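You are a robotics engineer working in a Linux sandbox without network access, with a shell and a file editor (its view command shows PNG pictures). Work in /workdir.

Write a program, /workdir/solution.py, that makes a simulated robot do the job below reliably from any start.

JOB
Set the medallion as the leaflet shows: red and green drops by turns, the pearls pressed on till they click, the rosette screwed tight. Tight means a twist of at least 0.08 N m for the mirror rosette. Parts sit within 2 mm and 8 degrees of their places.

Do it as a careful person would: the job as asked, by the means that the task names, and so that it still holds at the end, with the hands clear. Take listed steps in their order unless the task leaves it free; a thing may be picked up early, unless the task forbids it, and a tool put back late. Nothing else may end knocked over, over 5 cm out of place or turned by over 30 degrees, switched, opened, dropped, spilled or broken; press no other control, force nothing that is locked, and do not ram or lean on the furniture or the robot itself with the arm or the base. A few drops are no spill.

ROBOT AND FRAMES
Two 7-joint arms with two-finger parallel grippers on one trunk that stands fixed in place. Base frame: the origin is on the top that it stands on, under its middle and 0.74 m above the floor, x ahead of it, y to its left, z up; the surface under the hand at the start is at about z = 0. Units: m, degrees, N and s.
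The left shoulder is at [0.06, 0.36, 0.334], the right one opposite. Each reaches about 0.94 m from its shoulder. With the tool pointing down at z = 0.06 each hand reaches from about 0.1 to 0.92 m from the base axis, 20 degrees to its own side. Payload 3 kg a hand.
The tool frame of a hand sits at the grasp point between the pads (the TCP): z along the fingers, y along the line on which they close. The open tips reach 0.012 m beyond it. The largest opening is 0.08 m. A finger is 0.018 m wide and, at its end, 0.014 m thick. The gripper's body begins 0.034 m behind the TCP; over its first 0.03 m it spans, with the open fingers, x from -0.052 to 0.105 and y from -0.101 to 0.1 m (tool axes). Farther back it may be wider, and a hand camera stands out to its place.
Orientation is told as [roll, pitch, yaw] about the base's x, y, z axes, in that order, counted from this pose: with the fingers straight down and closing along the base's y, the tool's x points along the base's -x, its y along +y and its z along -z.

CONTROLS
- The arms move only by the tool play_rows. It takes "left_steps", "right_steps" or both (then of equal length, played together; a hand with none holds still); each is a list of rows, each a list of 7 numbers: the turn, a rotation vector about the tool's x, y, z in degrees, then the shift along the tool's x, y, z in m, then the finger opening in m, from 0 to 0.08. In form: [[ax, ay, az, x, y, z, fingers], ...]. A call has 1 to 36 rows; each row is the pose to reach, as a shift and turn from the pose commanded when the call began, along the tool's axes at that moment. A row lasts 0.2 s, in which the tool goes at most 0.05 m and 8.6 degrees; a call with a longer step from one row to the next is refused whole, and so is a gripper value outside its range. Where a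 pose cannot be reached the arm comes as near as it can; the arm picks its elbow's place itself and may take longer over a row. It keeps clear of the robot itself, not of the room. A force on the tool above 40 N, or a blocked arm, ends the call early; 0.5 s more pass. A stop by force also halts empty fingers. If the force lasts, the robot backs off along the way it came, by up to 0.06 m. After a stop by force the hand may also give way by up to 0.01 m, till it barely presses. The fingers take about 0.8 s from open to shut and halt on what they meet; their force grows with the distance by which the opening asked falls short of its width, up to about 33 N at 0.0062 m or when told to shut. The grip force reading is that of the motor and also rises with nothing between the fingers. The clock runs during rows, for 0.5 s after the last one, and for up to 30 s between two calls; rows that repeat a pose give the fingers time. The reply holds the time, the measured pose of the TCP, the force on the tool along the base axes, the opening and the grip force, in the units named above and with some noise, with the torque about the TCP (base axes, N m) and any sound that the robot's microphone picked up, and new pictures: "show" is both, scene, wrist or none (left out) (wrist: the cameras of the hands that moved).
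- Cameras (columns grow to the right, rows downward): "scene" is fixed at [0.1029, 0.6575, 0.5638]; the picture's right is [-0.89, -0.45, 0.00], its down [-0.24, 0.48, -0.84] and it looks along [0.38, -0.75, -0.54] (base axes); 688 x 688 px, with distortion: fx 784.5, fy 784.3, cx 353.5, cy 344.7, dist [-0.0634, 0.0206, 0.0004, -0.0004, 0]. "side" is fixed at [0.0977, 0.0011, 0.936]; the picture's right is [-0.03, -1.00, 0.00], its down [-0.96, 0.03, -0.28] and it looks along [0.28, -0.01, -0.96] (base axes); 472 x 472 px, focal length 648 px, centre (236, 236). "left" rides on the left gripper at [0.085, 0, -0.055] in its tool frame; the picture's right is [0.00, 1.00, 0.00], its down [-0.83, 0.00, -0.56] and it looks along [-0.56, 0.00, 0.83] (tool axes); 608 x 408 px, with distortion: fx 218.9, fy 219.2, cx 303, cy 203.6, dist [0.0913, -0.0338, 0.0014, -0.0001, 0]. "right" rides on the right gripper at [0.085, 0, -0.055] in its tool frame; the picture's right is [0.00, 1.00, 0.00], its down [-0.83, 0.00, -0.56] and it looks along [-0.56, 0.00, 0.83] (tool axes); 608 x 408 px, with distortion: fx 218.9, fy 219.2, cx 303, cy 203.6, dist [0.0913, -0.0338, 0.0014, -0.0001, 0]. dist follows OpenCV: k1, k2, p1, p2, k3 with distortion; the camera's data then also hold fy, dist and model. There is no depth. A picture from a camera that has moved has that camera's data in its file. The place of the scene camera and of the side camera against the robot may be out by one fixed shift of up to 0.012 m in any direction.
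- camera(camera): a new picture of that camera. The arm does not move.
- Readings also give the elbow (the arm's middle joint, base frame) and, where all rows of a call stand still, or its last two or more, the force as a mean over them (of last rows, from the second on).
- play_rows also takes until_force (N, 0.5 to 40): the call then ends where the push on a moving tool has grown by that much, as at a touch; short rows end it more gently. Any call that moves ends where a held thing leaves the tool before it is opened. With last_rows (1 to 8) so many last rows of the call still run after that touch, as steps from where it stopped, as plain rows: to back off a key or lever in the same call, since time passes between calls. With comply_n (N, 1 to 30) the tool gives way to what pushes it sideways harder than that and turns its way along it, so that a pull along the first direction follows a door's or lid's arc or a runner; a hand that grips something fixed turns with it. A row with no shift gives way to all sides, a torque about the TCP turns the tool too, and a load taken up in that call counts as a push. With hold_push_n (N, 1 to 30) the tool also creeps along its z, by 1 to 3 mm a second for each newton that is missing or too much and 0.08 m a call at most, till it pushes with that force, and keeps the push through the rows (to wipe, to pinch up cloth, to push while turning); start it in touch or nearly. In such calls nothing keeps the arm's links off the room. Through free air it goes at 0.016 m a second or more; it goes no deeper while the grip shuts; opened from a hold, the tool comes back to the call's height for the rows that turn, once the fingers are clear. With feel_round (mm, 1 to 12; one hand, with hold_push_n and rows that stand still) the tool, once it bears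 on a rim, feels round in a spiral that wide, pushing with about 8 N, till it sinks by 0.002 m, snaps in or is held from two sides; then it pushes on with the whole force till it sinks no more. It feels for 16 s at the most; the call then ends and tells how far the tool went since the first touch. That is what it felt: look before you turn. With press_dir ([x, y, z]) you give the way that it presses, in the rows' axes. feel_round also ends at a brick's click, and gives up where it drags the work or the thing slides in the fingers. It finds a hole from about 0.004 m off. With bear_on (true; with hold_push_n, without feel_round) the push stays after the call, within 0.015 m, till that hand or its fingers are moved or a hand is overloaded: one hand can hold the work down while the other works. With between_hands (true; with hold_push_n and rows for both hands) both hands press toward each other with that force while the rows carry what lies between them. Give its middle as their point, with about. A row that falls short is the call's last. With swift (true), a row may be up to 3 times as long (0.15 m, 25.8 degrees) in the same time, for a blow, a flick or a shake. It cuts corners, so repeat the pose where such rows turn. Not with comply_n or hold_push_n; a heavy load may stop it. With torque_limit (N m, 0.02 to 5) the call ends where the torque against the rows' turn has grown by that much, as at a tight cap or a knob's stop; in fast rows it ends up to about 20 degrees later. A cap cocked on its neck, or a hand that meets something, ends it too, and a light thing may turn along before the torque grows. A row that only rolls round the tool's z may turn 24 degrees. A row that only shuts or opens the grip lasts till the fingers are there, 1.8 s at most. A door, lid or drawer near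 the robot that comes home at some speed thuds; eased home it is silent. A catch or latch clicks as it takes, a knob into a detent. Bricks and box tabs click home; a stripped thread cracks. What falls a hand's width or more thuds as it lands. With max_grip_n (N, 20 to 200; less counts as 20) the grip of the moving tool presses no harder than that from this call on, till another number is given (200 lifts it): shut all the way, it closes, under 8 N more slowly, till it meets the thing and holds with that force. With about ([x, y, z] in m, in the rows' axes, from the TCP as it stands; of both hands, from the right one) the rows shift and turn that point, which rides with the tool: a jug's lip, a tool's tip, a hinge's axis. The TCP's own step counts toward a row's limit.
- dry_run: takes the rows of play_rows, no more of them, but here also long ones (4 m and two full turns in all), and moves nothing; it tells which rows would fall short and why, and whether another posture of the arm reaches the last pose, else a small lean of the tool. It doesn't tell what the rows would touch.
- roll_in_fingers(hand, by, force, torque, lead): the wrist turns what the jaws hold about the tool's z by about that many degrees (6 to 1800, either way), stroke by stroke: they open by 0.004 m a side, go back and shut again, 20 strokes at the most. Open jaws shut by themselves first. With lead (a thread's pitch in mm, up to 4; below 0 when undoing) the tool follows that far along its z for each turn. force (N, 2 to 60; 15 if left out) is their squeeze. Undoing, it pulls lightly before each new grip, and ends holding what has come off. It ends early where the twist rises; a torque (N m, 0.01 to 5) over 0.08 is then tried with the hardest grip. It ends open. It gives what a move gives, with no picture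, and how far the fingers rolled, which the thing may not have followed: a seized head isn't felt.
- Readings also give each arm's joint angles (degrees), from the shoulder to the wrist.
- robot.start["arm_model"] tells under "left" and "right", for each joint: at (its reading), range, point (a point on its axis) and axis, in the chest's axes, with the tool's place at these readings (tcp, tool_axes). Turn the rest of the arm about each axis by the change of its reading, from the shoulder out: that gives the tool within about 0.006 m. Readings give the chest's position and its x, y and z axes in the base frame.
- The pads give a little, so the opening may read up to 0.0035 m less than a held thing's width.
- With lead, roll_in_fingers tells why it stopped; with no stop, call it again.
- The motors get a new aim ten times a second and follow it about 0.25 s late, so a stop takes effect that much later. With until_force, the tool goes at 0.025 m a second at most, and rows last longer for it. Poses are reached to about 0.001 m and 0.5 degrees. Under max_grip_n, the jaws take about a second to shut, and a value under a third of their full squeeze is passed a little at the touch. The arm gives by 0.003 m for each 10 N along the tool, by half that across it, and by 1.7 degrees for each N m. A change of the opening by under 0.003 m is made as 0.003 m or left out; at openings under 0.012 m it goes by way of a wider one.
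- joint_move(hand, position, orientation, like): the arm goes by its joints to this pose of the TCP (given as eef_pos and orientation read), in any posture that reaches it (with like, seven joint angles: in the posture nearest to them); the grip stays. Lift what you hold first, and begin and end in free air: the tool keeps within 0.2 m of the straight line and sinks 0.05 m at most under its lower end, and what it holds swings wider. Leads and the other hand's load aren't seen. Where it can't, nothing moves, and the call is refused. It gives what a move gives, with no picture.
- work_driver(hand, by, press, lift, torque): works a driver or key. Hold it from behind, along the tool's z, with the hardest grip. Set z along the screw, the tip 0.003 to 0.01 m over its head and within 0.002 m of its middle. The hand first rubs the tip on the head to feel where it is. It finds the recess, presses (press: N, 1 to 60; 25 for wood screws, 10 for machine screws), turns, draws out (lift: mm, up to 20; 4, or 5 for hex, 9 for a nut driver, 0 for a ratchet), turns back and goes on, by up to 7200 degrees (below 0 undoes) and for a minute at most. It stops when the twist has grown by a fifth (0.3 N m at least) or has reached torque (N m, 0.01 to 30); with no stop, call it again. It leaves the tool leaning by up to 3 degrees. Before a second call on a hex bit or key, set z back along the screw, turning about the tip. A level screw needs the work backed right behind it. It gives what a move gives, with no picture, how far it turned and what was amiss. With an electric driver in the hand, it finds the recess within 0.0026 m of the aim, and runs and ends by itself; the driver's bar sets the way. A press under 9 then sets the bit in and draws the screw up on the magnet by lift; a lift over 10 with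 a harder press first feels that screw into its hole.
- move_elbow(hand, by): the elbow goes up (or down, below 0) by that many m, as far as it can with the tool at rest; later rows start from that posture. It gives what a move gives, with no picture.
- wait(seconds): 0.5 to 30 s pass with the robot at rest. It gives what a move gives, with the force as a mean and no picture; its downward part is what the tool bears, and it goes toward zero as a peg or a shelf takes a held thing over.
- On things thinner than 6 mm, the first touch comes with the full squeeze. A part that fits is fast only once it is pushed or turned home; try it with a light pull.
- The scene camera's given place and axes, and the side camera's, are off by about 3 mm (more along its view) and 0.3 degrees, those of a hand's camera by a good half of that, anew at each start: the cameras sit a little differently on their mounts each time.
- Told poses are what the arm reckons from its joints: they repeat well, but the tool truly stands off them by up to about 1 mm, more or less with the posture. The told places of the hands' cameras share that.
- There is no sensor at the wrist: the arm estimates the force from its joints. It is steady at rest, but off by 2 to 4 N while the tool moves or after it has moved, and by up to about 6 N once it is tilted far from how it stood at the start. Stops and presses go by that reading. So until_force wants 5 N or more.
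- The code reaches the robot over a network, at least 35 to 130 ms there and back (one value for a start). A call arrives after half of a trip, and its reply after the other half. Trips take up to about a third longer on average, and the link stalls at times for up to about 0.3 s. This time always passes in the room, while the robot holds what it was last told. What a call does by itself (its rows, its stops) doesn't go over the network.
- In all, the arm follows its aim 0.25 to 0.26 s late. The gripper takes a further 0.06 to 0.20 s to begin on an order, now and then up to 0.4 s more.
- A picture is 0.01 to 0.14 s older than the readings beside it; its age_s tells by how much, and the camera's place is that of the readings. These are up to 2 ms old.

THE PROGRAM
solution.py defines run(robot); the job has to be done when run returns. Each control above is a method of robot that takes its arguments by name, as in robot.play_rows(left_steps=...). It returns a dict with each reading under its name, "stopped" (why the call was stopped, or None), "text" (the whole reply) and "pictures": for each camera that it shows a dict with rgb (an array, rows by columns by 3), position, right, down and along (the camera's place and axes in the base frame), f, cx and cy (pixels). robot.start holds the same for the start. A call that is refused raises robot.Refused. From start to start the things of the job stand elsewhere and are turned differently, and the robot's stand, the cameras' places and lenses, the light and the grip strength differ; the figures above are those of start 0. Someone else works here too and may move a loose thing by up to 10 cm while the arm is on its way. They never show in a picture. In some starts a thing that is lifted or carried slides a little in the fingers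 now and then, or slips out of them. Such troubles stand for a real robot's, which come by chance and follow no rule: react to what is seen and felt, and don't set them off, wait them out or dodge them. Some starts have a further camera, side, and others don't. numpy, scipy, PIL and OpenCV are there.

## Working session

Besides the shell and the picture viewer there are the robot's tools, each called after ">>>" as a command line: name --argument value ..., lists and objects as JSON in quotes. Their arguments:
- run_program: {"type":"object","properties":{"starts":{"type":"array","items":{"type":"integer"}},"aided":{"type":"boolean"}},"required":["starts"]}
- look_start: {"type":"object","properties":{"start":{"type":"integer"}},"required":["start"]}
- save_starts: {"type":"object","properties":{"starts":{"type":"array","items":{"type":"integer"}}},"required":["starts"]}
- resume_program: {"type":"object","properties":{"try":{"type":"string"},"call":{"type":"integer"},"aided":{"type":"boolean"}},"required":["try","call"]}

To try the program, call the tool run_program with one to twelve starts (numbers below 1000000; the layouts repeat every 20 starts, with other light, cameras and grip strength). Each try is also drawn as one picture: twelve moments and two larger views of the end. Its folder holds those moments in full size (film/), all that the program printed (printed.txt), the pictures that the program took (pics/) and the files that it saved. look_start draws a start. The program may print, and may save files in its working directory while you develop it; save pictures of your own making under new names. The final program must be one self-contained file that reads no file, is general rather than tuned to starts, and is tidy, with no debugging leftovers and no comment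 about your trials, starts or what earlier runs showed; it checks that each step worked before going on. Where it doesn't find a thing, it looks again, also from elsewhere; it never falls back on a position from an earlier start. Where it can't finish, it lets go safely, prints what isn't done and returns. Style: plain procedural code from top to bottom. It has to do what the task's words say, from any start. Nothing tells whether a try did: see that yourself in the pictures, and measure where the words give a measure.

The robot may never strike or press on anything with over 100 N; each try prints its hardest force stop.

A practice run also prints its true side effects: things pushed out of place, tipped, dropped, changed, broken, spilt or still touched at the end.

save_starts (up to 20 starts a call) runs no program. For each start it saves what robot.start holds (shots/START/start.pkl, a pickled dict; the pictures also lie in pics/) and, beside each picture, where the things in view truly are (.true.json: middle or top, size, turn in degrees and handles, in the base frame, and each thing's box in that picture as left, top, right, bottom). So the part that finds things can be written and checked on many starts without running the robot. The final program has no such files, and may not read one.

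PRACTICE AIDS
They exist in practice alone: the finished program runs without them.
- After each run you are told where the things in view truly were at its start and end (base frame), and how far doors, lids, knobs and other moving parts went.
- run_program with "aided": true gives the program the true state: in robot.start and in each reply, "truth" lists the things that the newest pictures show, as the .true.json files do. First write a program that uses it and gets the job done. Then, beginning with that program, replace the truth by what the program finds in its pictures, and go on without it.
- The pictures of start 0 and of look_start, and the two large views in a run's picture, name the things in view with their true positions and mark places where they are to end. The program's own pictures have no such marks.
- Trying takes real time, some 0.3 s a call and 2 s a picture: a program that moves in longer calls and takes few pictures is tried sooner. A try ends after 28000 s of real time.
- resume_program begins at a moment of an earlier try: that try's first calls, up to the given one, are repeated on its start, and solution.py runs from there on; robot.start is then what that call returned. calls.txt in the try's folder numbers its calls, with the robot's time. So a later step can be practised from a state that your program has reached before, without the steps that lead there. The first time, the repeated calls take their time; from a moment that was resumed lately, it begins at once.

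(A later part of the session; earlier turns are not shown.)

```bash
cd /workdir && cat src/9_job.py
```

```text
# ---------------------------------------------------------------- looking about

def loose_part(found, score=1.0):
    return SimpleNamespace(kind=found.kind, p=found.p, R=found.R, doubtful=False, handled=False, turns=0, refusals=0, score=score)


def strike_off(part):
    S.parts = [other for other in S.parts if other is not part]


def sweep(x, ys, height):
    """Pictures of the working hand's side of the table, from the outside in."""
    side = SIDE[S.hand]
    R = tool_axes(-side * 90, 14)
    return [look_from(np.array([x, side * y, height]) - R @ LENS, R, 0.0) for y in ys]


def calibrate():
    """Find the frame exactly, and how the working hand's camera sits, from pictures all round it."""
    turns = [tool_axes(-SIDE[S.hand] * yaw) for yaw in (10, 85, 160, 235)]
    return fit_frame([look_from(S.frame.p + UP * 0.046 - R[:, 0] * 0.03, R, 0.03) for R in turns], calibrate=True)


def survey():
    """Look over the whole table with both hands, each time from elsewhere, and list what lies there."""
    x, ys, height = SWEEPS[S.surveys % len(SWEEPS)]
    S.surveys += 1
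    views = []
    for hand in sorted(SIDE, key=lambda hand: hand != S.hand):
        use(hand)
        views += sweep(x, ys, height)
        refind_frame(views)
        if not S.mount[hand].any() and S.frame is not None and calibrate() < 0.6:
            S.mount[hand] = np.zeros(6)
    if S.frame is None:
        return
    for view in views:
        place_camera(view)
    S.overviews = S.overviews[:10] + views
    map_fixtures(S.overviews)
    S.parts = []
    for spot in filter(is_new, coloured_spots(views)):
        nearest = sorted(views, key=lambda view: -view_weight(view, spot[None])[0])[:3]
        found = identify([view for view in nearest if view_weight(view, spot[None])[0] > 0] or nearest, spot)
        if found is not None and is_new(found.p):
            found.p[2] = max(found.p[2], spot[2] - 2 * MM)
            S.parts.append(loose_part(found))
    spot, score = ring_spot(views)
    if score > 0.5 and not S.seats[-1].filled and all(part.kind != "rosette" for part in S.parts):
        S.parts = [part for part in S.parts if np.linalg.norm((part.p - spot)[:2]) > 0.02]
        S.parts.append(loose_part(SimpleNamespace(kind="rosette", p=spot, R=np.eye(3))))
    for spot, score in round_spots(views):
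        if is_new(spot):
            S.parts.append(loose_part(SimpleNamespace(kind="pearl", p=spot, R=np.eye(3)), score))
    print("survey", S.frame.p, [(q.kind, (q.p * 1e3).round().tolist(), round(float(angle_between(q.R[:, 2], UP))), round(float(q.score), 2)) for q in S.parts])


def is_new(place, without=None):
    """Whether no part that is set or listed lies at this place."""
    known = [part.p for part in S.parts if part is not without] + [seat_pose(seat)[0] for seat in S.seats if seat.filled]
    return all(np.linalg.norm((place - p)[:2]) > 9 * MM for p in known)


def refind_frame(views):
    """Take the frame's place from these pictures if it isn't where it was; its seats keep their order."""
    before, S.frame = S.frame, None
    found = find_frame(views)
    if found is not None and before is not None:
        yaw = bearing(before.R[:, 0])
        found.R = turn(UP * (yaw + wrap(6 * (bearing(found.R[:, 0]) - yaw)) / 6))
        if np.linalg.norm(found.p - before.p) < 4 * MM and np.linalg.norm(turn_between(found.R, before.R)) < 5:
            found = None
    S.frame = found or before


def look_round(target, avoid=None):
    """Three close pictures of a place from different sides, and the hand's yaw for them."""
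    lenses = np.array([[0.015, 0.06, -0.095], [0.015, -0.06, -0.095], [0.085, 0, -0.095]])
    yaws, pitches, rolls = lattice(np.arange(-180, 180, 15), [0, -15, 15, 30], [0, -15, 15]).T
    R = np.repeat(tool_axes(yaws, pitches, rolls)[:, None], 3, 1)
    p = target + np.einsum("nkij,kj->nki", R, lenses - LENS)
    heights = room_map()
    lift = np.maximum(10 * MM - headroom(widened(heights, 6 * MM), placed(hand_points(0.04), p, R)), 0)
    p = p + lift[..., None] * UP
    rays = target + unit(p + R @ LENS - target)[..., None, :] * np.arange(0.025, 0.1, 0.004)[:, None]
    cost = np.sum(lift / 0.02 + strain(p, R) + 2 * (headroom(heights, rays) < 0), 1) + (abs(pitches) + abs(rolls)) / 5
    here, axes = measured(S.hand)
    cost += abs(wrist_twist(target, yaws) - wrist_twist(here, lean_and_yaw(axes)[1])) / 300
    if avoid is not None:
        cost += 10 * (abs(wrap(yaws - avoid)) < 100)
    best = cost.argmin()
    return [look_from(place, R[best, 0], 0.04) for place in p[best]], yaws[best]


def find_close_up(part):
    """The part as close pictures show it, or None; with the pictures and the hand's yaw for them."""
    place = part.p
    for _ in range(2):
        views, yaw = look_round(place)
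        found = search_pearl(views, place) if part.kind == "pearl" else identify(views, place)
        if found is None or np.linalg.norm(found.p - place) < 0.01:
            break
        place = found.p
    return found, views, yaw


def pearl_tilt(part, found, views, yaw):
    """Settle how a pearl lies. One that has been turned again and again is given the benefit of the doubt,
    and one that the pin has refused is not. On the white table its outline tells little.
    """
    on_felt = (abs((found.p - S.board.p) @ S.board.R)[:2] < [0.1, 0.22]).all()
    hole, evidence = hole_direction(views, found.p)
    if evidence + pearl_rise(found) > 2.5 or part.handled or not on_felt:
        views += look_round(found.p, yaw)[0]
        found = search_pearl(views, found.p) or found
        hole, evidence = hole_direction(views, found.p)
        if evidence + pearl_rise(found) > 6 + 1.5 * part.turns - 5 * part.refusals if on_felt else evidence > 25:
            found.R = turn(swing(-UP, hole))
        part.doubtful = not on_felt and evidence > 6
    print("  hole", len(views), evidence, pearl_rise(found), angle_between(-hole, UP), found.score, found.ring)
    return found


def pearl_rise(pearl):
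    """A tipped pearl's middle lies higher than that of one on its flat; the evidence that this gives."""
    return np.clip(6 * ((pearl.p[2] - S.level[map_cells(pearl.p)]) / MM - 6.05), -3.5, 3.5)


def inspect(part):
    """Look closely at a listed part and put its entry right. False if it isn't there."""
    found, views, yaw = find_close_up(part)
    if found is None or not is_new(found.p, part):
        return False
    part.doubtful = False
    if part.kind == "pearl":
        found = pearl_tilt(part, found, views, yaw)
    part.kind, part.p, part.R = found.kind, found.p, found.R
    print("  seen", part.kind, part.p * 1e3, "tilt", angle_between(part.R[:, 2], UP), "yaw", bearing(part.R[:, 0]), getattr(found, "area", 0))
    return True


def shows(view, part):
    """Whether the picture shows the part where it is listed."""
    if part.kind == "pearl":
        return ring_score(view, part.p + lattice(*[[-MM, 0, MM]] * 3)).max() > 0.15
    colours = np.max([view.colour[colour] for colour in SHAPES[part.kind].colours if colour != "mirror"], 0)
    return np.mean(sample(colours, pixels(view, placed(SHAPES[part.kind].spots, part.p, part.R))) > 0) > 0.15


# ---------------------------------------------------------------- taking and setting

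def holding():
    return S.reply[S.hand + "_width"] > 5 * MM


def fit_in_hand(view):
    """Put right by the picture where the held part sits; it can slide only along the pads. Gives how far that moved it."""
    part = S.held
    part.p, part.R = held_pose()
    before = part.in_hand[0]
    quality = fit_outline([view], part, np.zeros(MAP_SHAPE), [0.3 * MM, 0.3 * MM, 0.1 * MM, 1e-6, 1e-6, 0.05])
    p, R = measured(S.hand)
    slide = R.T @ (part.p - p) - before
    print("    in hand", (before + slide) * 1e3, "moved", slide * 1e3, turn_between(part.in_hand[1], R.T @ part.R), round(quality, 2))
    if abs(slide[1]) < MM or part.kind in DROPS:
        part.in_hand = before + slide, R.T @ part.R
    return np.linalg.norm(part.in_hand[0] - before)


def take(part, grip):
    """Grip the part. False if the hand comes away empty."""
    view = look_from(*backed_off(grip), grip.opening)
    if not shows(view, part):
        print("  not shown")
        return False
    if not (move(*backed_off(grip, 0.014), 4 * MM, until_force=7) and move(*backed_off(grip, 0.005), 3 * MM, until_force=7)):
        print("  descent stopped")
        S.stale = True
        move(*backed_off(grip))
        return False
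    move(grip.p, grip.R, 1.5 * MM, until_force=7)
    p, R = measured(S.hand)
    width = set_fingers(0.0, show="wrist" if grip.seat else "none")
    print("  grip", R.T @ (p - grip.p) * 1e3, "width", width, grip.width)
    if not holding():
        set_fingers(grip.opening)
        move(*backed_off(grip))
        return False
    S.held, part.handled = part, True
    if grip.seat:
        middle = part.p + part.R @ SHAPES[part.kind].hold_middles[0]
        part.in_hand = R.T @ (part.p - p) - [0, R[:, 1] @ (middle - p), 0], R.T @ part.R
        moved = fit_in_hand(make_view(S.hand))
        if moved > 2 * MM or not -3.5 * MM < width - grip.width < 1.2 * MM:
            grip.seat = None
    else:
        part.in_hand = grip.part_place - R.T @ (p - grip.p), grip.part_axes
    shift(UP * 0.015, 5 * MM)
    return True


def let_go(gap):
    """Open the fingers by this much on each side and draw them off."""
    part = S.held
    part.p, part.R = held_pose()
    set_fingers(S.reply[S.hand + "_width"] + 2 * gap)
    S.held = None
    shift(-0.02 * measured(S.hand)[1][:, 2], 5 * MM)


def put_down():
    """Set the held part on free felt."""
    pose = spare_pose(S.held)
    if pose is None:
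        print("  no spare pose")
    elif travel(pose.p + UP * 0.012, pose.R) and holding():
        for force in (6, 8):
            if measured(S.hand)[0][2] > pose.p[2] + 2 * MM:
                move(pose.p - UP * 1.5 * MM, pose.R, 1.5 * MM, until_force=force)
        print("  down", (measured(S.hand)[0] - pose.p) * 1e3, pose.p * 1e3, S.reply[S.hand + "_orientation"], "tilt", angle_between(held_pose()[1][:, 2], UP))
    if holding() and held_pose()[0][2] > 0.035:
        shift(-UP * held_pose()[0][2], 3 * MM, until_force=7)
    let_go(4 * MM)


def pose_over(seat):
    """The hand's pose at which the held part is home in the seat."""
    p, R = seat_pose(seat)
    place, axes = S.held.in_hand
    if seat.kind in DROPS:
        return hand_for((p, R), (place, axes))
    R = tool_axes(seat.yaw)
    return p - R @ place, R


def choose_seat(kind):
    """The open seat for a pearl or the rosette that the hand reaches most easily, its fingers along the frame's rim."""
    seats = [(seat, bearing(seat_pose(seat)[1][:, 0]) + flip) for seat in S.seats if seat.kind == kind and not seat.filled
             for flip in ((0, 180) if kind == "pearl" else range(0, 360, 15))]
    seat, seat.yaw = min(seats, key=lambda choice: strain(seat_pose(choice[0])[0], tool_axes(choice[1])))
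    return seat


def lower_into(seat):
    """Bring the held part into its seat as far as it goes freely. False if it won't go in."""
    entry, rest = ENTRY[seat.kind]
    p, R = pose_over(seat)
    view = look_from(p + UP * 0.02, R)
    if not holding():
        return False
    moved = fit_in_hand(view)
    before = S.frame.p
    fit = fit_frame([view])
    print("  frame", round(fit, 2), (S.frame.p - before) * 1e3, bearing(S.frame.R[:, 0]))
    if fit < 0.45:
        S.stale = True
        return False
    if moved > 1.6 * MM:
        print("  slipped")
        return False
    p, R = pose_over(seat)
    for offset in [np.zeros(3)] + [R @ heading(a) * 1.6 * MM for a in (0, 180, 90, 270)]:
        errors = []
        for height in (entry + 6 * MM, entry + 3.5 * MM, entry + 1.2 * MM):
            move(p + offset + UP * height, R, 3 * MM, until_force=6)
            errors.append(((measured(S.hand)[0] - p - offset - UP * height) @ R * 1e3).round(1).tolist())
        move(p + offset + UP * (rest - 1.5 * MM), R, 1 * MM, until_force=5)
        height = measured(S.hand)[0][2] - p[2]
        print("  lowered", errors, ((measured(S.hand)[0] - p - offset) @ R * 1e3).round(1), "height", round(height * 1e3, 1), S.reply[S.hand + "_force"])
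        if rest + 1.2 * MM < height < entry - 0.8 * MM:
            shift(-UP * 2 * MM)
            height = measured(S.hand)[0][2] - p[2]
            print("    pushed", round(height * 1e3, 1), S.reply[S.hand + "_force"])
        if not holding():
            return False
        if height < (entry + rest) / 2:
            return True
        shift(UP * 7 * MM)
    return False


def press_pearl(seat):
    """Press the pearl on its pin with the shut fingertips till it clicks."""
    top = seat_pose(seat)[0] + UP * (PEARL_RADIUS + 0.012)
    R, snaps = tool_axes(seat.yaw), S.snaps
    move(top + UP * 0.012, R)
    set_fingers(0.0)
    move(top + UP * 0.005, R)
    light = S.reply[S.hand + "_force"][2]
    move(top - UP * 3 * MM, R, 1 * MM, until_force=5)
    for _ in range(16):
        if S.snaps > snaps or S.reply[S.hand + "_force"][2] - light > 31 or measured(S.hand)[0][2] < top[2] - 4 * MM:
            break
        shift(-UP * 1.3 * MM)
    print("    press", ((measured(S.hand)[0] - top) * 1e3).round(1), S.reply[S.hand + "_force"], S.snaps - snaps)
    shift(UP * 0.025, 5 * MM)


def screw_rosette():
    """Turn the rosette on till the twist rises, and till a fresh grip finds it tight too."""
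    stops = 0
    for _ in range(6):
        S.reply = S.robot.roll_in_fingers(hand=S.hand, by=60 if stops else 540, force=20, torque=0.12, lead=0.8)
        print("  rolled", measured(S.hand)[0] * 1e3, S.reply[S.hand + "_orientation"])
        stops = stops + 1 if "rose to the torque" in S.reply["text"] else 0
        if stops == 2:
            return True
    return False


def sits_home(views, seat):
    """Whether the pictures show the right part home in the seat."""
    heights = room_map()
    _, rates, profiles = map(np.vstack, zip(*[seat_edges(view, seat, heights) for view in views]))
    off, quality = settle_on_edges(rates, profiles, [3 * MM] * 3, 4)
    print("  home?", seat.kind, seat.angle, (off @ seat_pose(seat)[1] * 1e3).round(1), round(quality, 2))
    return np.linalg.norm(off) < 1.6 * MM and quality > (0.35 if seat.kind in DROPS else 0.55)


def check_seats(seats):
    """Look at the frame. A part that hasn't clicked or come tight, and from no side is seen home, is listed as loose."""
    yaw = None
    for _ in range(2):
        views, yaw = look_round(np.mean([seat_pose(seat)[0] for seat in seats], 0), yaw)
        fit = fit_frame(views)
        print("  frame", round(fit, 2), S.frame.p * 1e3, bearing(S.frame.R[:, 0]))
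        S.stale = fit < 0.45
        seats = [seat for seat in seats if S.stale or not (sits_home(views, seat) or seat.fast)]
        if not seats:
            return
    for seat in seats * (not S.stale):
        seat.filled = False
        p, R = seat_pose(seat)
        S.parts.append(loose_part(SimpleNamespace(kind=seat.kind, p=p, R=R)))


def set_part(seat):
    """Set the held part. False if it is still in the hand or was lost on the way."""
    part, snaps = S.held, S.snaps
    if part.kind not in DROPS:
        seat = choose_seat(part.kind)
    if not lower_into(seat):
        part.turns, part.refusals = 0, part.refusals + 1
        return False
    strike_off(part)
    seat.filled = True
    if part.kind == "rosette":
        seat.fast = screw_rosette()
        S.opening[S.hand] = S.reply[S.hand + "_width"]
        S.held = None
        shift(UP * 0.03, 5 * MM)
    else:
        let_go(2.3 * MM if part.kind in DROPS else 3.5 * MM)
    for _ in range(2):
        if part.kind == "pearl" and not seat.fast:
            press_pearl(seat)
            seat.fast = S.snaps > snaps
    check_seats([seat])
    return True


def arm_for(part):
    """The arm that reaches the part best, rather the one at work; after failures, the other one too."""
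    def trouble(hand):
        distance = np.linalg.norm(part.p[:2] - SHOULDER[hand])
        across = -SIDE[hand] * part.p[1]
        return max(abs(distance - 0.5) - 0.15, 0) / 0.05 + max(across - 0.1, 0) / 0.1 + max(across - 0.25, 0) / 0.02 + 0.3 * (hand != S.hand)
    first, second = sorted(SIDE, key=trouble)
    return second if count_near(S.failures, part) % 3 == 2 and trouble(second) < 4 else first


def count_near(places, part):
    return sum(np.linalg.norm(part.p - place) < 0.015 for place in places)


def advance(part):
    """Take a part one step on: into its seat, or to where it lies better. False if nothing came of it."""
    use(arm_for(part))
    print("==", S.reply["t"], S.hand, part.kind, part.p * 1e3)
    if not inspect(part):
        print("  not there")
        strike_off(part)
        S.blanks.append(part.p)
        S.stale = part.score > 0.3
        return False
    part.score = 1.0
    for seat in S.seats:
        p, R = seat_pose(seat)
        if seat.kind == part.kind in DROPS and np.linalg.norm(part.p - p) < 2 * MM and np.linalg.norm(turn_between(R, part.R)) < 8:
            seat.filled = seat.fast = True
            strike_off(part)
            return True
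    grip = setting_grip(part) if part.kind == S.step else None
    if grip is None or grip.cost > 2:
        other = moving_grip(part)
        print("  costs", grip and grip.cost, other and other.cost)
        if grip is None or (other is not None and other.cost + 1.5 < grip.cost):
            grip = other
    if grip is None:
        print("  no grip")
        return False
    print("  plan", bool(grip.seat), round(grip.cost, 2), grip.p * 1e3, Rotation.from_matrix(grip.R @ FINGERS_DOWN).as_euler("xyz", degrees=True), grip.opening)
    tipped = part.R[2, 2] < 0.9
    if not take(part, grip):
        return False
    if tipped:
        part.turns, part.refusals = part.turns + 1, 0
    if not (grip.seat and set_part(grip.seat)):
        if holding():
            put_down()
        else:
            print("  lost")
            let_go(0.01)
            part.p[2] = support_map()[map_cells(part.p)] + 6 * MM
    return True


# ---------------------------------------------------------------- the job

SWEEPS = [(0.37, (0.40, 0.27, 0.14, 0.01), 0.24), (0.39, (0.42, 0.32, 0.22, 0.12, 0.02), 0.2), (0.42, (0.44, 0.34, 0.24, 0.14, 0.04), 0.22)]
ENTRY = {"red": (0.004, 0.0), "green": (0.004, 0.0), "pearl": (0.006, 0.001), "rosette": (0.008, 0.0027)}


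def leaflet_seats():
    """The seats in the leaflet's order; seen from above, it has a red drop on the right and a green one on the left."""
    plan = [("red", SEAT_RADIUS, (-90, 30, 150)), ("green", SEAT_RADIUS, (90, -30, -150)),
            ("pearl", PIN_RADIUS, range(0, 360, 60)), ("rosette", 0, [0])]
    return [SimpleNamespace(kind=kind, radius=radius, angle=angle, filled=False, fast=False)
            for kind, radius, angles in plan for angle in angles]


def next_part():
    """The likeliest loose part for the step at hand. A drop that lies face down may be of either colour."""
    open_parts = [part for part in S.parts if count_near(S.failures, part) < 9 and count_near(S.blanks, part) < (4 if part.score > 0.3 else 2)]
    parts = [part for part in open_parts if part.kind == S.step]
    if not parts and S.step in DROPS:
        parts = [part for part in open_parts if part.kind in DROPS and part.R[2, 2] < -0.5]
    return min(parts, default=None,
               key=lambda part: count_near(S.failures, part) + (arm_for(part) != S.hand) * 0.5 - 4 * min(part.score / 0.35, 1))


def do_job():
    for _ in range(100):
        open_seats = [seat for seat in S.seats if not seat.filled]
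        if not open_seats:
            return
        if open_seats[0].kind != S.step and not S.stale:
            S.step = open_seats[0].kind
            check_seats([seat for seat in S.seats if seat.filled])
            continue
        part = None if S.stale else next_part()
        if part is None:
            if S.surveys >= 10:
                return
            S.stale = False
            survey()
        else:
            place = part.p
            if not advance(part):
                S.failures.append(place)


def finish():
    """Let go, take the hand clear and tell what isn't done."""
    if S.held is not None:
        put_down()
    park()
    undone = [seat.kind for seat in S.seats if not (seat.filled and (seat.fast or seat.kind in DROPS))]
    for kind in dict.fromkeys(undone):
        print(f"Not done: {undone.count(kind)} x {kind} not set or not fast.")
    if not undone:
        print("The medallion is set.")
    print("END", S.reply["t"], undone)


def run(robot):
    S.robot, S.reply, S.rng = robot, robot.start, np.random.default_rng(0)
    S.opening = {hand: robot.start[hand + "_width"] for hand in SIDE}
    S.mount = {hand: np.zeros(6) for hand in SIDE}
    S.fixtures, S.frame, S.stale = np.zeros(MAP_SHAPE, np.float32), None, False
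    S.seats, S.parts, S.held, S.failures, S.surveys, S.snaps = leaflet_seats(), [], None, [], 0, 0
    S.hand, S.step, S.overviews, S.blanks = "left", "red", [], []
    try:
        use("right")
        do_job()
    except robot.Refused as why:
        print("The robot refused a call:", why)
    finish()
```

```bash
cd /workdir && cat src/7_survey.py src/8_grasp.py
```

```text
# ---------------------------------------------------------------- the table from above

MAP_GRID = lattice(*map(np.arange, MAP_SHAPE)).reshape(*MAP_SHAPE, 2) * MM + MAP_CORNER


def view_weight(view, points):
    """How well the picture shows each of the points: best from straight above, not at all behind the frame."""
    way, where = unit(view.place - points), pixels(view, points)
    shown = (sample(open_pixels(view), where) > 0.99) & (way @ view.axes[:, 2] < -0.5)
    return shown * ((sample(frame_pixels(view), where) == 0) | (points[..., 2] >= PLATE_TOP - MM)) * way[..., 2] ** 10


def overhead(views, colours, heights):
    """Maps of how surely things at these heights have each of the colours; -2 where no picture tells."""
    points = np.dstack([MAP_GRID, np.broadcast_to(heights, MAP_SHAPE)])
    totals, weights = dict.fromkeys(colours, 0), 1e-12
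    for view in views:
        where, weight = pixels(view, points), view_weight(view, points)
        weights = weights + weight
        for colour in colours:
            totals[colour] = totals[colour] + weight * (sample(view.colour[colour], where) + 2)
    return [(totals[colour] / weights - 2).astype(np.float32) for colour in colours]


def cleaned(mask, operation, size):
    return cv2.morphologyEx(mask.astype(np.uint8), operation, cv2.getStructuringElement(cv2.MORPH_ELLIPSE, (size, size)))


def blobs(mask):
    """The cells of each patch of the mask, the largest first."""
    count, labels, stats, _ = cv2.connectedComponentsWithStats(mask.astype(np.uint8))
    found = []
    for label in 1 + np.argsort(-stats[1:, 4]):
        left, top, width, height, _ = stats[label]
        rows, columns = np.nonzero(labels[top:top + height, left:left + width] == label)
        found.append((rows + top, columns + left))
    return found


def find_frame(views):
    """The frame, roughly: a gold disc with six dark seats. None if the pictures show none."""
    gold, = overhead(views, ["gold"], PLATE_TOP)
    offsets = lattice(np.arange(-80, 81), np.arange(-80, 81)).reshape(161, 161, 2)
    radius = np.linalg.norm(offsets, axis=2)
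    best = 0.3, None
    for yaw in range(-30, 30, 3):
        from_seat = heading(wrap(6 * (bearing(offsets) - yaw - 30)) / 6)[..., :2] * radius[..., None] - [34, 0]
        from_spoke = heading(wrap(6 * (bearing(offsets) - yaw)) / 6)[..., :2] * radius[..., None] - [38, 0]
        pattern = sum(sign * area / area.sum() for sign, area in [
            (2, (radius > 46) & (radius < 60)), (-2, (radius > 67) & (radius < 80)),
            (1, np.linalg.norm(from_spoke, axis=2) < 6), (-1, np.linalg.norm(from_seat, axis=2) < 6)])
        scores = cv2.filter2D(gold, -1, pattern.astype(np.float32)) / 6
        if scores.max() > best[0]:
            place = MAP_GRID.reshape(-1, 2)[scores.argmax()]
            best = scores.max(), SimpleNamespace(p=np.append(place, PLATE_TOP), R=turn(UP * yaw))
    return best[1]


def find_board(views):
    """The board, by its felt."""
    felt, = overhead(views, ["felt"], BOARD_TOP)
    cells = blobs(cleaned(felt > 0, cv2.MORPH_OPEN, 9))[0]
    middle, _, angle = cv2.minAreaRect(MAP_GRID[cells].astype(np.float32))
    return SimpleNamespace(p=np.array([*middle, 0.0]), R=turn(UP * wrap(4 * angle) / 4))


def leaflet_points(foot, yaw, along, up):
    """Points on the leaflet, which leans back by 30 degrees; foot is on its lower edge."""
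    slope = heading(yaw) * 0.5 + UP * 0.866
    return foot + along[..., None] * heading(yaw + 90) + up[..., None] * slope


def find_leaflet(views):
    """The middle of the leaflet's lower edge and its yaw: where its print is alike in all the pictures."""
    middle = S.board.p
    prints = [cv2.GaussianBlur(np.dstack([np.log(view.rgb[..., 2] + 6), view.colour["gold"] * 0.3, open_pixels(view)]), (0, 0), 1.5)
              for view in views]
    spots = lattice(np.arange(-0.15, 0.151, 0.006), np.arange(0.01, 0.13, 0.006)).T

    def unlikeness(x, yaw):
        points = leaflet_points(np.array([x, middle[1], 0]), yaw, *spots)
        seen = np.array([sample(image, pixels(view, points)) for view, image in zip(views, prints)])
        weight = seen[..., 2:] > 0.999
        values = seen[..., :2] - np.sum(seen[..., :2] * weight, 1, keepdims=True) / (weight.sum(1, keepdims=True) + 1)
        common = np.sum(values * weight, 0) / np.maximum(weight.sum(0), 1)
        return (np.sum((values - common) ** 2 * weight) + 1) / (np.sum(values ** 2 * weight * (weight.sum(0) > 1)) + 1)

    x, yaw = min(lattice(middle[0] + np.arange(0.12, 0.27, 0.004), np.arange(-12, 13, 2)), key=lambda a: unlikeness(*a))
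    x, yaw = min(lattice(x + np.arange(-4, 5) * MM, yaw + np.arange(-2, 2.1, 0.4)), key=lambda a: unlikeness(*a))
    along = np.arange(-0.4, 0.4, MM)
    points = leaflet_points(np.array([x, middle[1], 0]), yaw, along[:, None], np.arange(0.01, 0.06, 0.002)[None])
    weights = np.array([view_weight(view, points) ** 0.3 for view in views])
    blue = np.array([sample(view.rgb, pixels(view, points))[..., 2] for view in views])
    shade = np.log(6 + np.sum(blue * weights, 0) / (weights.sum(0) + 1e-9))
    steps = np.clip(shade[4:] - shade[:-4], -0.2, 0.2).mean(1)
    shift = along[212 + np.argmax(steps[:-420] - steps[420:])]
    return np.array([x, middle[1], 0]) + shift * heading(yaw + 90), yaw


def map_fixtures(views):
    """Put the board, the leaflet and all else that is not a part on the map."""
    S.board = find_board(views)
    S.level = np.zeros(MAP_SHAPE, np.float32)
    raise_outline(S.level, placed(BOARD_CORNERS, S.board.p, S.board.R), BOARD_TOP)

    foot, yaw = find_leaflet(views)
    behind, along = np.moveaxis((MAP_GRID - foot[:2]) @ turn(UP * yaw)[:2, :2], -1, 0)
    S.leaflet = np.where(abs(along) < 0.213, np.clip((behind + MM) * 1.732, 0, 0.28), 0).astype(np.float32)
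    S.leaflet[behind > 0.21] = 0.28

    red, green = overhead(views, ["red", "green"], 5 * MM)
    bare = (S.level == 0) & (S.leaflet == 0) & (abs(MAP_GRID[..., 0] - 0.4) < 0.25)
    large = ((red == -2) & bare & (abs(MAP_GRID[..., 1]) > 0.3)).astype(np.uint8)
    for mask in (red > 0, green > -0.5):
        for outline in cv2.findContours(cleaned(mask & bare, cv2.MORPH_CLOSE, 13), cv2.RETR_EXTERNAL, cv2.CHAIN_APPROX_SIMPLE)[0]:
            if cv2.contourArea(outline) > 900:
                cv2.fillConvexPoly(large, cv2.convexHull(outline), 1)
    large = cleaned(cleaned(large, cv2.MORPH_CLOSE, 41), cv2.MORPH_DILATE, 9)
    depth = cv2.distanceTransform(large, cv2.DIST_L2, 3) * MM
    S.clutter = np.minimum(0.012 + 1.5 * depth, 0.07) * (depth > 0)
    S.fixtures = np.maximum.reduce([S.level, S.leaflet, S.clutter])
    for pin in placed(BOARD_PINS, S.board.p, S.board.R):
        raise_outline(S.fixtures, pin[:2] + circle(2.5 * MM), pin[2])


def support_map():
    """Heights of the level places on which a part may lie."""
    return np.where(np.linalg.norm(MAP_GRID - S.frame.p[:2], axis=2) < 0.068, PLATE_TOP, S.level)


def coloured_spots(views):
    """Places of the patches that may be a drop or the rosette."""
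    support = support_map()
    red, green, gold = overhead(views, ["red", "green", "gold"], support + 9 * MM)
    free = (S.leaflet < 0.04) & (S.clutter == 0) & (abs(MAP_GRID[..., 0] - 0.38) < 0.26)
    spots, taken = [], np.zeros(MAP_SHAPE, bool)
    for mask in (red > 0, green > 0, None):
        if mask is None:
            mask = (np.maximum.reduce([red, green, gold]) > 0) & (support < PLATE_TOP) & (cleaned(taken, cv2.MORPH_DILATE, 19) == 0)
            mask = cleaned(mask, cv2.MORPH_CLOSE, 7)
        for cells in blobs(cleaned(mask & free, cv2.MORPH_OPEN, 3)):
            if (130 if support[cells].max() == PLATE_TOP else 60) < len(cells[0]) < 2000:
                taken[cells] = True
                spots.append(np.append(MAP_GRID[cells].mean(0), np.median(support[cells]) + 8 * MM))
    return spots


def ring_spot(views):
    """Where the pictures best show the thin gold rim of an upright rosette, and how plainly."""
    radius = np.linalg.norm(lattice(*[np.arange(-26, 27)] * 2), axis=1).reshape(53, 53)
    rim, around = (radius > 16) & (radius < 19), (radius > 21.5) & (radius < 26)
    pattern = (rim / rim.sum() - around / around.sum()).astype(np.float32)
    scores = np.zeros(MAP_SHAPE)
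    for level in (0, BOARD_TOP):
        gold = np.maximum(overhead(views, ["gold"], level + 0.021)[0], -1)
        here = (abs(support_map() - level) < MM) & (cleaned(np.maximum(S.leaflet, S.clutter) > 0, cv2.MORPH_DILATE, 21) == 0)
        scores[here] = cv2.filter2D(gold, -1, pattern)[here]
    best = np.unravel_index(scores.argmax(), MAP_SHAPE)
    return np.append(MAP_GRID[best], S.level[best] + SHAPES["rosette"].bottom), scores[best]


def round_spots(views):
    """Places that show a pearl's rim, the likeliest first."""
    support = support_map()
    places = lattice(np.arange(0.1, 0.66, 1.5 * MM), np.arange(-0.5, 0.5, 1.5 * MM), [0])
    places[:, 2] = support[map_cells(places)] + 6 * MM
    places = places[np.maximum(S.leaflet, S.clutter)[map_cells(places)] == 0]
    weights = np.array([view_weight(view, places) ** 0.4 for view in views])
    scores, spots = pearl_score(views, places, weights * (weights > 0.25)), []
    while scores.max() > 0.04 and len(spots) < 12:
        spots.append((places[scores.argmax()], scores.max()))
        scores[np.linalg.norm(places - spots[-1][0], axis=1) < 14 * MM] = 0
    return spots


# ---------------------------------------------------------------- choosing grips

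TILTS = lattice([0, -12, 12, -24, 24, 35, 45, 50], [0, -10, 10, -20, 20])
SETTING_TILTS = lattice(np.arange(-30, 51, 5), [0, -7, 7, -15, 15])
# What it costs to let a part go at a tilt. Beyond 105 degrees the rosette falls on its face.
TILT_COSTS = dict.fromkeys(DROPS, ([0, 15, 35, 180], [0, 0.2, 2, 9]))
TILT_COSTS["pearl"] = [0, 12, 30, 180], [0, 0.2, 2.8, 9]
TILT_COSTS["rosette"] = [0, 15, 30, 95, 102, 112, 180], [0, 0.2, 2, 3.5, 4.5, 9, 9.5]


def roomiest(options, heights, reachable):
    """The best of the options (arrays p, R, opening, width, cost) at which the hand has room and that is in reach."""
    maps = [(widened(heights, margin * MM), saving) for margin, saving in ((0, 20), (1, 4), (2, 1.3), (3, 0.4), (5, 0.3))]
    order, costs = np.argsort(options.cost), np.full(len(options.cost), np.inf)
    for first in range(0, len(order), 300):
        batch = order[first:first + 300]
        if options.cost[batch[0]] > min(np.sort(costs)[:20].max(), costs.min() + 2, 15):
            break
        costs[batch] = options.cost[batch] + 26
        for grown, saving in maps:
            p, R = options.p[batch], options.R[batch]
            points = placed(hand_points(options.opening[batch]), p, R)
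            room = np.minimum.reduce([headroom(grown, points), headroom(grown, points - 0.02 * R[:, None, :, 2]),
                                      headroom(grown, placed(hand_points(options.width[batch]), p, R))])
            batch = batch[room > 0.4 * MM]
            costs[batch] -= saving
    for _ in range(6):
        best = costs.argmin()
        if costs[best] > 15:
            return None
        choice = SimpleNamespace(**{name: values[best] for name, values in vars(options).items()})
        choice.cost = costs[best]
        if reachable(choice):
            return choice
        costs[np.einsum("ij,nij->n", choice.R, options.R) > 2.9] = np.inf
    return None


def map_about(part):
    """The map without the part, lowered if the part is seen to lie lower than the map allows."""
    corners = placed(SHAPES[part.kind].hull, part.p, part.R)
    lowest = corners[corners[:, 2].argmin()]
    return room_map(part) + np.clip(lowest[2] - support_map()[map_cells(lowest)], -2 * MM, 0)


def backed_off(pose, distance=0.03):
    return pose.p - distance * pose.R[:, 2], pose.R


def hand_for(part_pose, in_hand):
    """The hand's pose that puts what it holds at this pose."""
    R = part_pose[1] @ np.swapaxes(in_hand[1], -1, -2)
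    return part_pose[0] - np.einsum("...ij,...j->...i", R, in_hand[0]), R


def setting_grip(part):
    """A grip from straight above with which an upright part can go to an open seat, or None."""
    shape, yaw = SHAPES[part.kind], bearing(part.R[:, 0])
    seats = [seat for seat in S.seats if seat.kind == part.kind and not seat.filled]
    if part.R[2, 2] < 0.999 or part.doubtful or not seats:
        return None
    drop = part.kind in DROPS
    aside, depths = ([0, -2, 2], [8, 9.5]) if part.kind == "pearl" else ([0], [10])
    yaws, x, z, gap, seat = lattice([yaw, yaw + 180] if drop else np.arange(0, 360, 5), aside, depths, [5, 3], range(len(seats) if drop else 1)).T
    R = tool_axes(yaws)
    p = part.p + part.R @ shape.hold_middles[0] - (x[:, None] * R[..., 0] + z[:, None] * R[..., 2]) * MM
    width = np.full(len(p), np.ptp(shape.hull[:, 1]))
    cost = strain(p, R) + abs(x) / 4 + (z - depths[0]) / 3 + (5 - gap) / 8
    ends = np.array([seat_pose(seats[int(k)])[0] for k in seat]) + 0.02 * UP
    end_axes = tool_axes(yaws - yaw + [bearing(seat_pose(seats[int(k)])[1][:, 0]) for k in seat])
    cost += strain(ends, end_axes) * drop
    options = SimpleNamespace(p=p, R=R, width=width, opening=width + 2 * gap * MM, cost=cost, end=ends, end_axes=end_axes,
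                              seat=[seats[int(k)] for k in seat])
    return roomiest(options, map_about(part), lambda grip: in_reach(grip.p, grip.R) and (not drop or in_reach(grip.end, grip.end_axes)))


def uprighting(kind, axes_in_hand):
    """For each way of holding a part: the hand's pitch and roll that set it down most nearly upright, and their cost."""
    axes = tool_axes(0, *SETTING_TILTS.T) @ axes_in_hand[:, None]
    tilt = angle_between(axes[..., 2], UP)
    cost = np.interp(tilt, *TILT_COSTS[kind]) + (abs(SETTING_TILTS) / [120, 40]).sum(1) + 0.4 * (SETTING_TILTS[:, 0] > 45)
    if kind != "rosette":
        cost += 99 * (abs(SETTING_TILTS[:, 0] - 10) > 35)
    if kind in DROPS:
        cost += 6 * np.maximum(abs(axes[..., 2, 0]) - 0.4, 0)
    return SETTING_TILTS[cost.argmin(1)], cost.min(1)


def extent(points, mask):
    """The least and the greatest y of the points that the mask picks."""
    return np.stack([np.where(mask, points[..., 1], 1).min(-1), np.where(mask, points[..., 1], -1).max(-1)], -1)


def moving_grip(part):
    """Any grip with which the part can be taken elsewhere, best one that lets it be set upright; or None.

    As the jaws shut they turn the part till the line that it is held on runs from pad to pad.
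    """
    shape = SHAPES[part.kind]
    yaws, tilt = lattice(np.arange(0, 360, 5), range(len(TILTS))).T
    tilt = TILTS[tilt.astype(int)]
    R = tool_axes(yaws, *tilt.T)
    lines = shape.hold_lines @ part.R.T
    hold = (abs(R[..., 1] @ lines.T) + 0.15 * (np.arange(len(lines)) == 0) * (len(lines) < 5)).argmax(1)
    line = lines[hold] * np.sign(np.sum(lines[hold] * R[..., 1], 1))[:, None]
    askew = angle_between(line, R[..., 1])
    loose = R.swapaxes(1, 2) @ part.R
    gripped = R.swapaxes(1, 2) @ turn(swing(line, R[..., 1])) @ part.R
    setting_tilt, cost = uprighting(part.kind, gripped)
    cost += (askew / 20) ** 2 + (abs(tilt) / [120, 30]).sum(1) + 0.4 * (tilt[:, 0] > 45) + (abs(shape.hold_lines[hold, 2]) > 0.99)

    edges = (shape.ridges[:, :3] - shape.hold_middles[hold, None]).astype(np.float32)
    before, after = [edges @ axes.swapaxes(1, 2).astype(np.float32) for axes in (loose, gripped)]
    width = np.ptp(after[..., 1], axis=1)
    downward = -tool_axes(0, *setting_tilt.T)[:, 2]
    part_depth = np.einsum("nj,nkj->nk", downward, after).max(1)
    tip_depth = np.einsum("nj,nkj->nk", downward, hand_points(width)[:, HAND_SKIN[:, 2] > 0.011]).max(1)
    middles = part.p + shape.hold_middles[hold] @ part.R.T
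    options = []
    for x, z in lattice([0, -2.5, 2.5, -5, 5], [3, 5, 6.5, 8, 9.5]) * MM:
        between = abs(before[..., 0] + x) < 10.5 * MM
        span = extent(before, between)
        on_pads = extent(after, (abs(after[..., 0] + x) < 7.5 * MM) & (after[..., 2] + z < 10.5 * MM))
        missed = np.diff(span - extent(before, between & (before[..., 2] + z < 11 * MM)))[:, 0] + width - np.diff(on_pads)[:, 0]
        inside = np.array([x, 0, z])
        p = middles - np.einsum("nij,nj->ni", R, inside - np.outer(span.sum(1), [0, 0.5, 0]))
        fall = np.maximum(tip_depth + MM - part_depth - downward @ inside, 0)
        total = cost + strain(p, R) + (x / 0.005) ** 2 + max(z - 0.007, 0) / 0.004 + (fall / 3 + missed * 2) / MM
        place = inside - np.einsum("nij,nj->ni", gripped, shape.hold_middles[hold])
        options += [(p, R, width, np.diff(span)[:, 0] + 2 * gap, total + extra, place, gripped) for gap, extra in ((0.004, 0), (0.002, 0.5))]
    names = "p", "R", "width", "opening", "cost", "part_place", "part_axes"
    options = SimpleNamespace(**{name: np.concatenate(values) for name, values in zip(names, zip(*options))})
    options.seat = [None] * len(options.p)
    return roomiest(options, map_about(part), lambda grip: in_reach(grip.p, grip.R))


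def spare_pose(part):
    """A pose for the hand that sets the held part down on free felt, as upright as may be; or None."""
    tilt = uprighting(part.kind, part.in_hand[1][None])[0][0]
    heights = room_map()
    space = cv2.distanceTransform((abs(heights - BOARD_TOP) < MM).astype(np.uint8), cv2.DIST_L2, 5)[::6, ::6] * MM
    spots = MAP_GRID[::6, ::6].reshape(-1, 2)
    worth = np.minimum(space.ravel(), 0.045) / 0.008 - np.maximum(spots[:, 0] - S.board.p[0] - 0.03, 0) / 0.04
    worth -= abs(np.linalg.norm(spots - SHOULDER[S.hand], axis=1) - 0.45) / 0.15 + np.linalg.norm(spots - part.p[:2], axis=1) / 0.5
    best = np.argsort(-worth * (space.ravel() > 0.012) + 99 * (space.ravel() <= 0.012))[:120:4]
    n, yaws = lattice(best, np.arange(0, 360, 15)).T
    n, R = n.astype(int), tool_axes(yaws, *tilt)
    width = np.full(len(n), S.reply[S.hand + "_width"])
    lowest = min(placed(placed(SHAPES[part.kind].hull, *part.in_hand), np.zeros(3), R[0])[:, 2].min(),
                 (hand_points(width[0] + 8 * MM) @ R[0, 2]).min() - MM)
    p = np.column_stack([spots[n] - (R @ part.in_hand[0])[:, :2], np.full(len(n), BOARD_TOP - lowest)])
    cost = worth.max() - worth[n] + strain(p, R)
    seats = [seat for seat in S.seats if seat.kind == part.kind and not seat.filled]
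    if seats and part.kind in DROPS:
        cost += angle_between((R @ part.in_hand[1])[..., 0], seat_pose(seats[0])[1][:, 0]) / 200
    options = SimpleNamespace(p=p, R=R, width=width, opening=width + 8 * MM, cost=cost)
    return roomiest(options, heights, lambda pose: in_reach(pose.p, pose.R))
```

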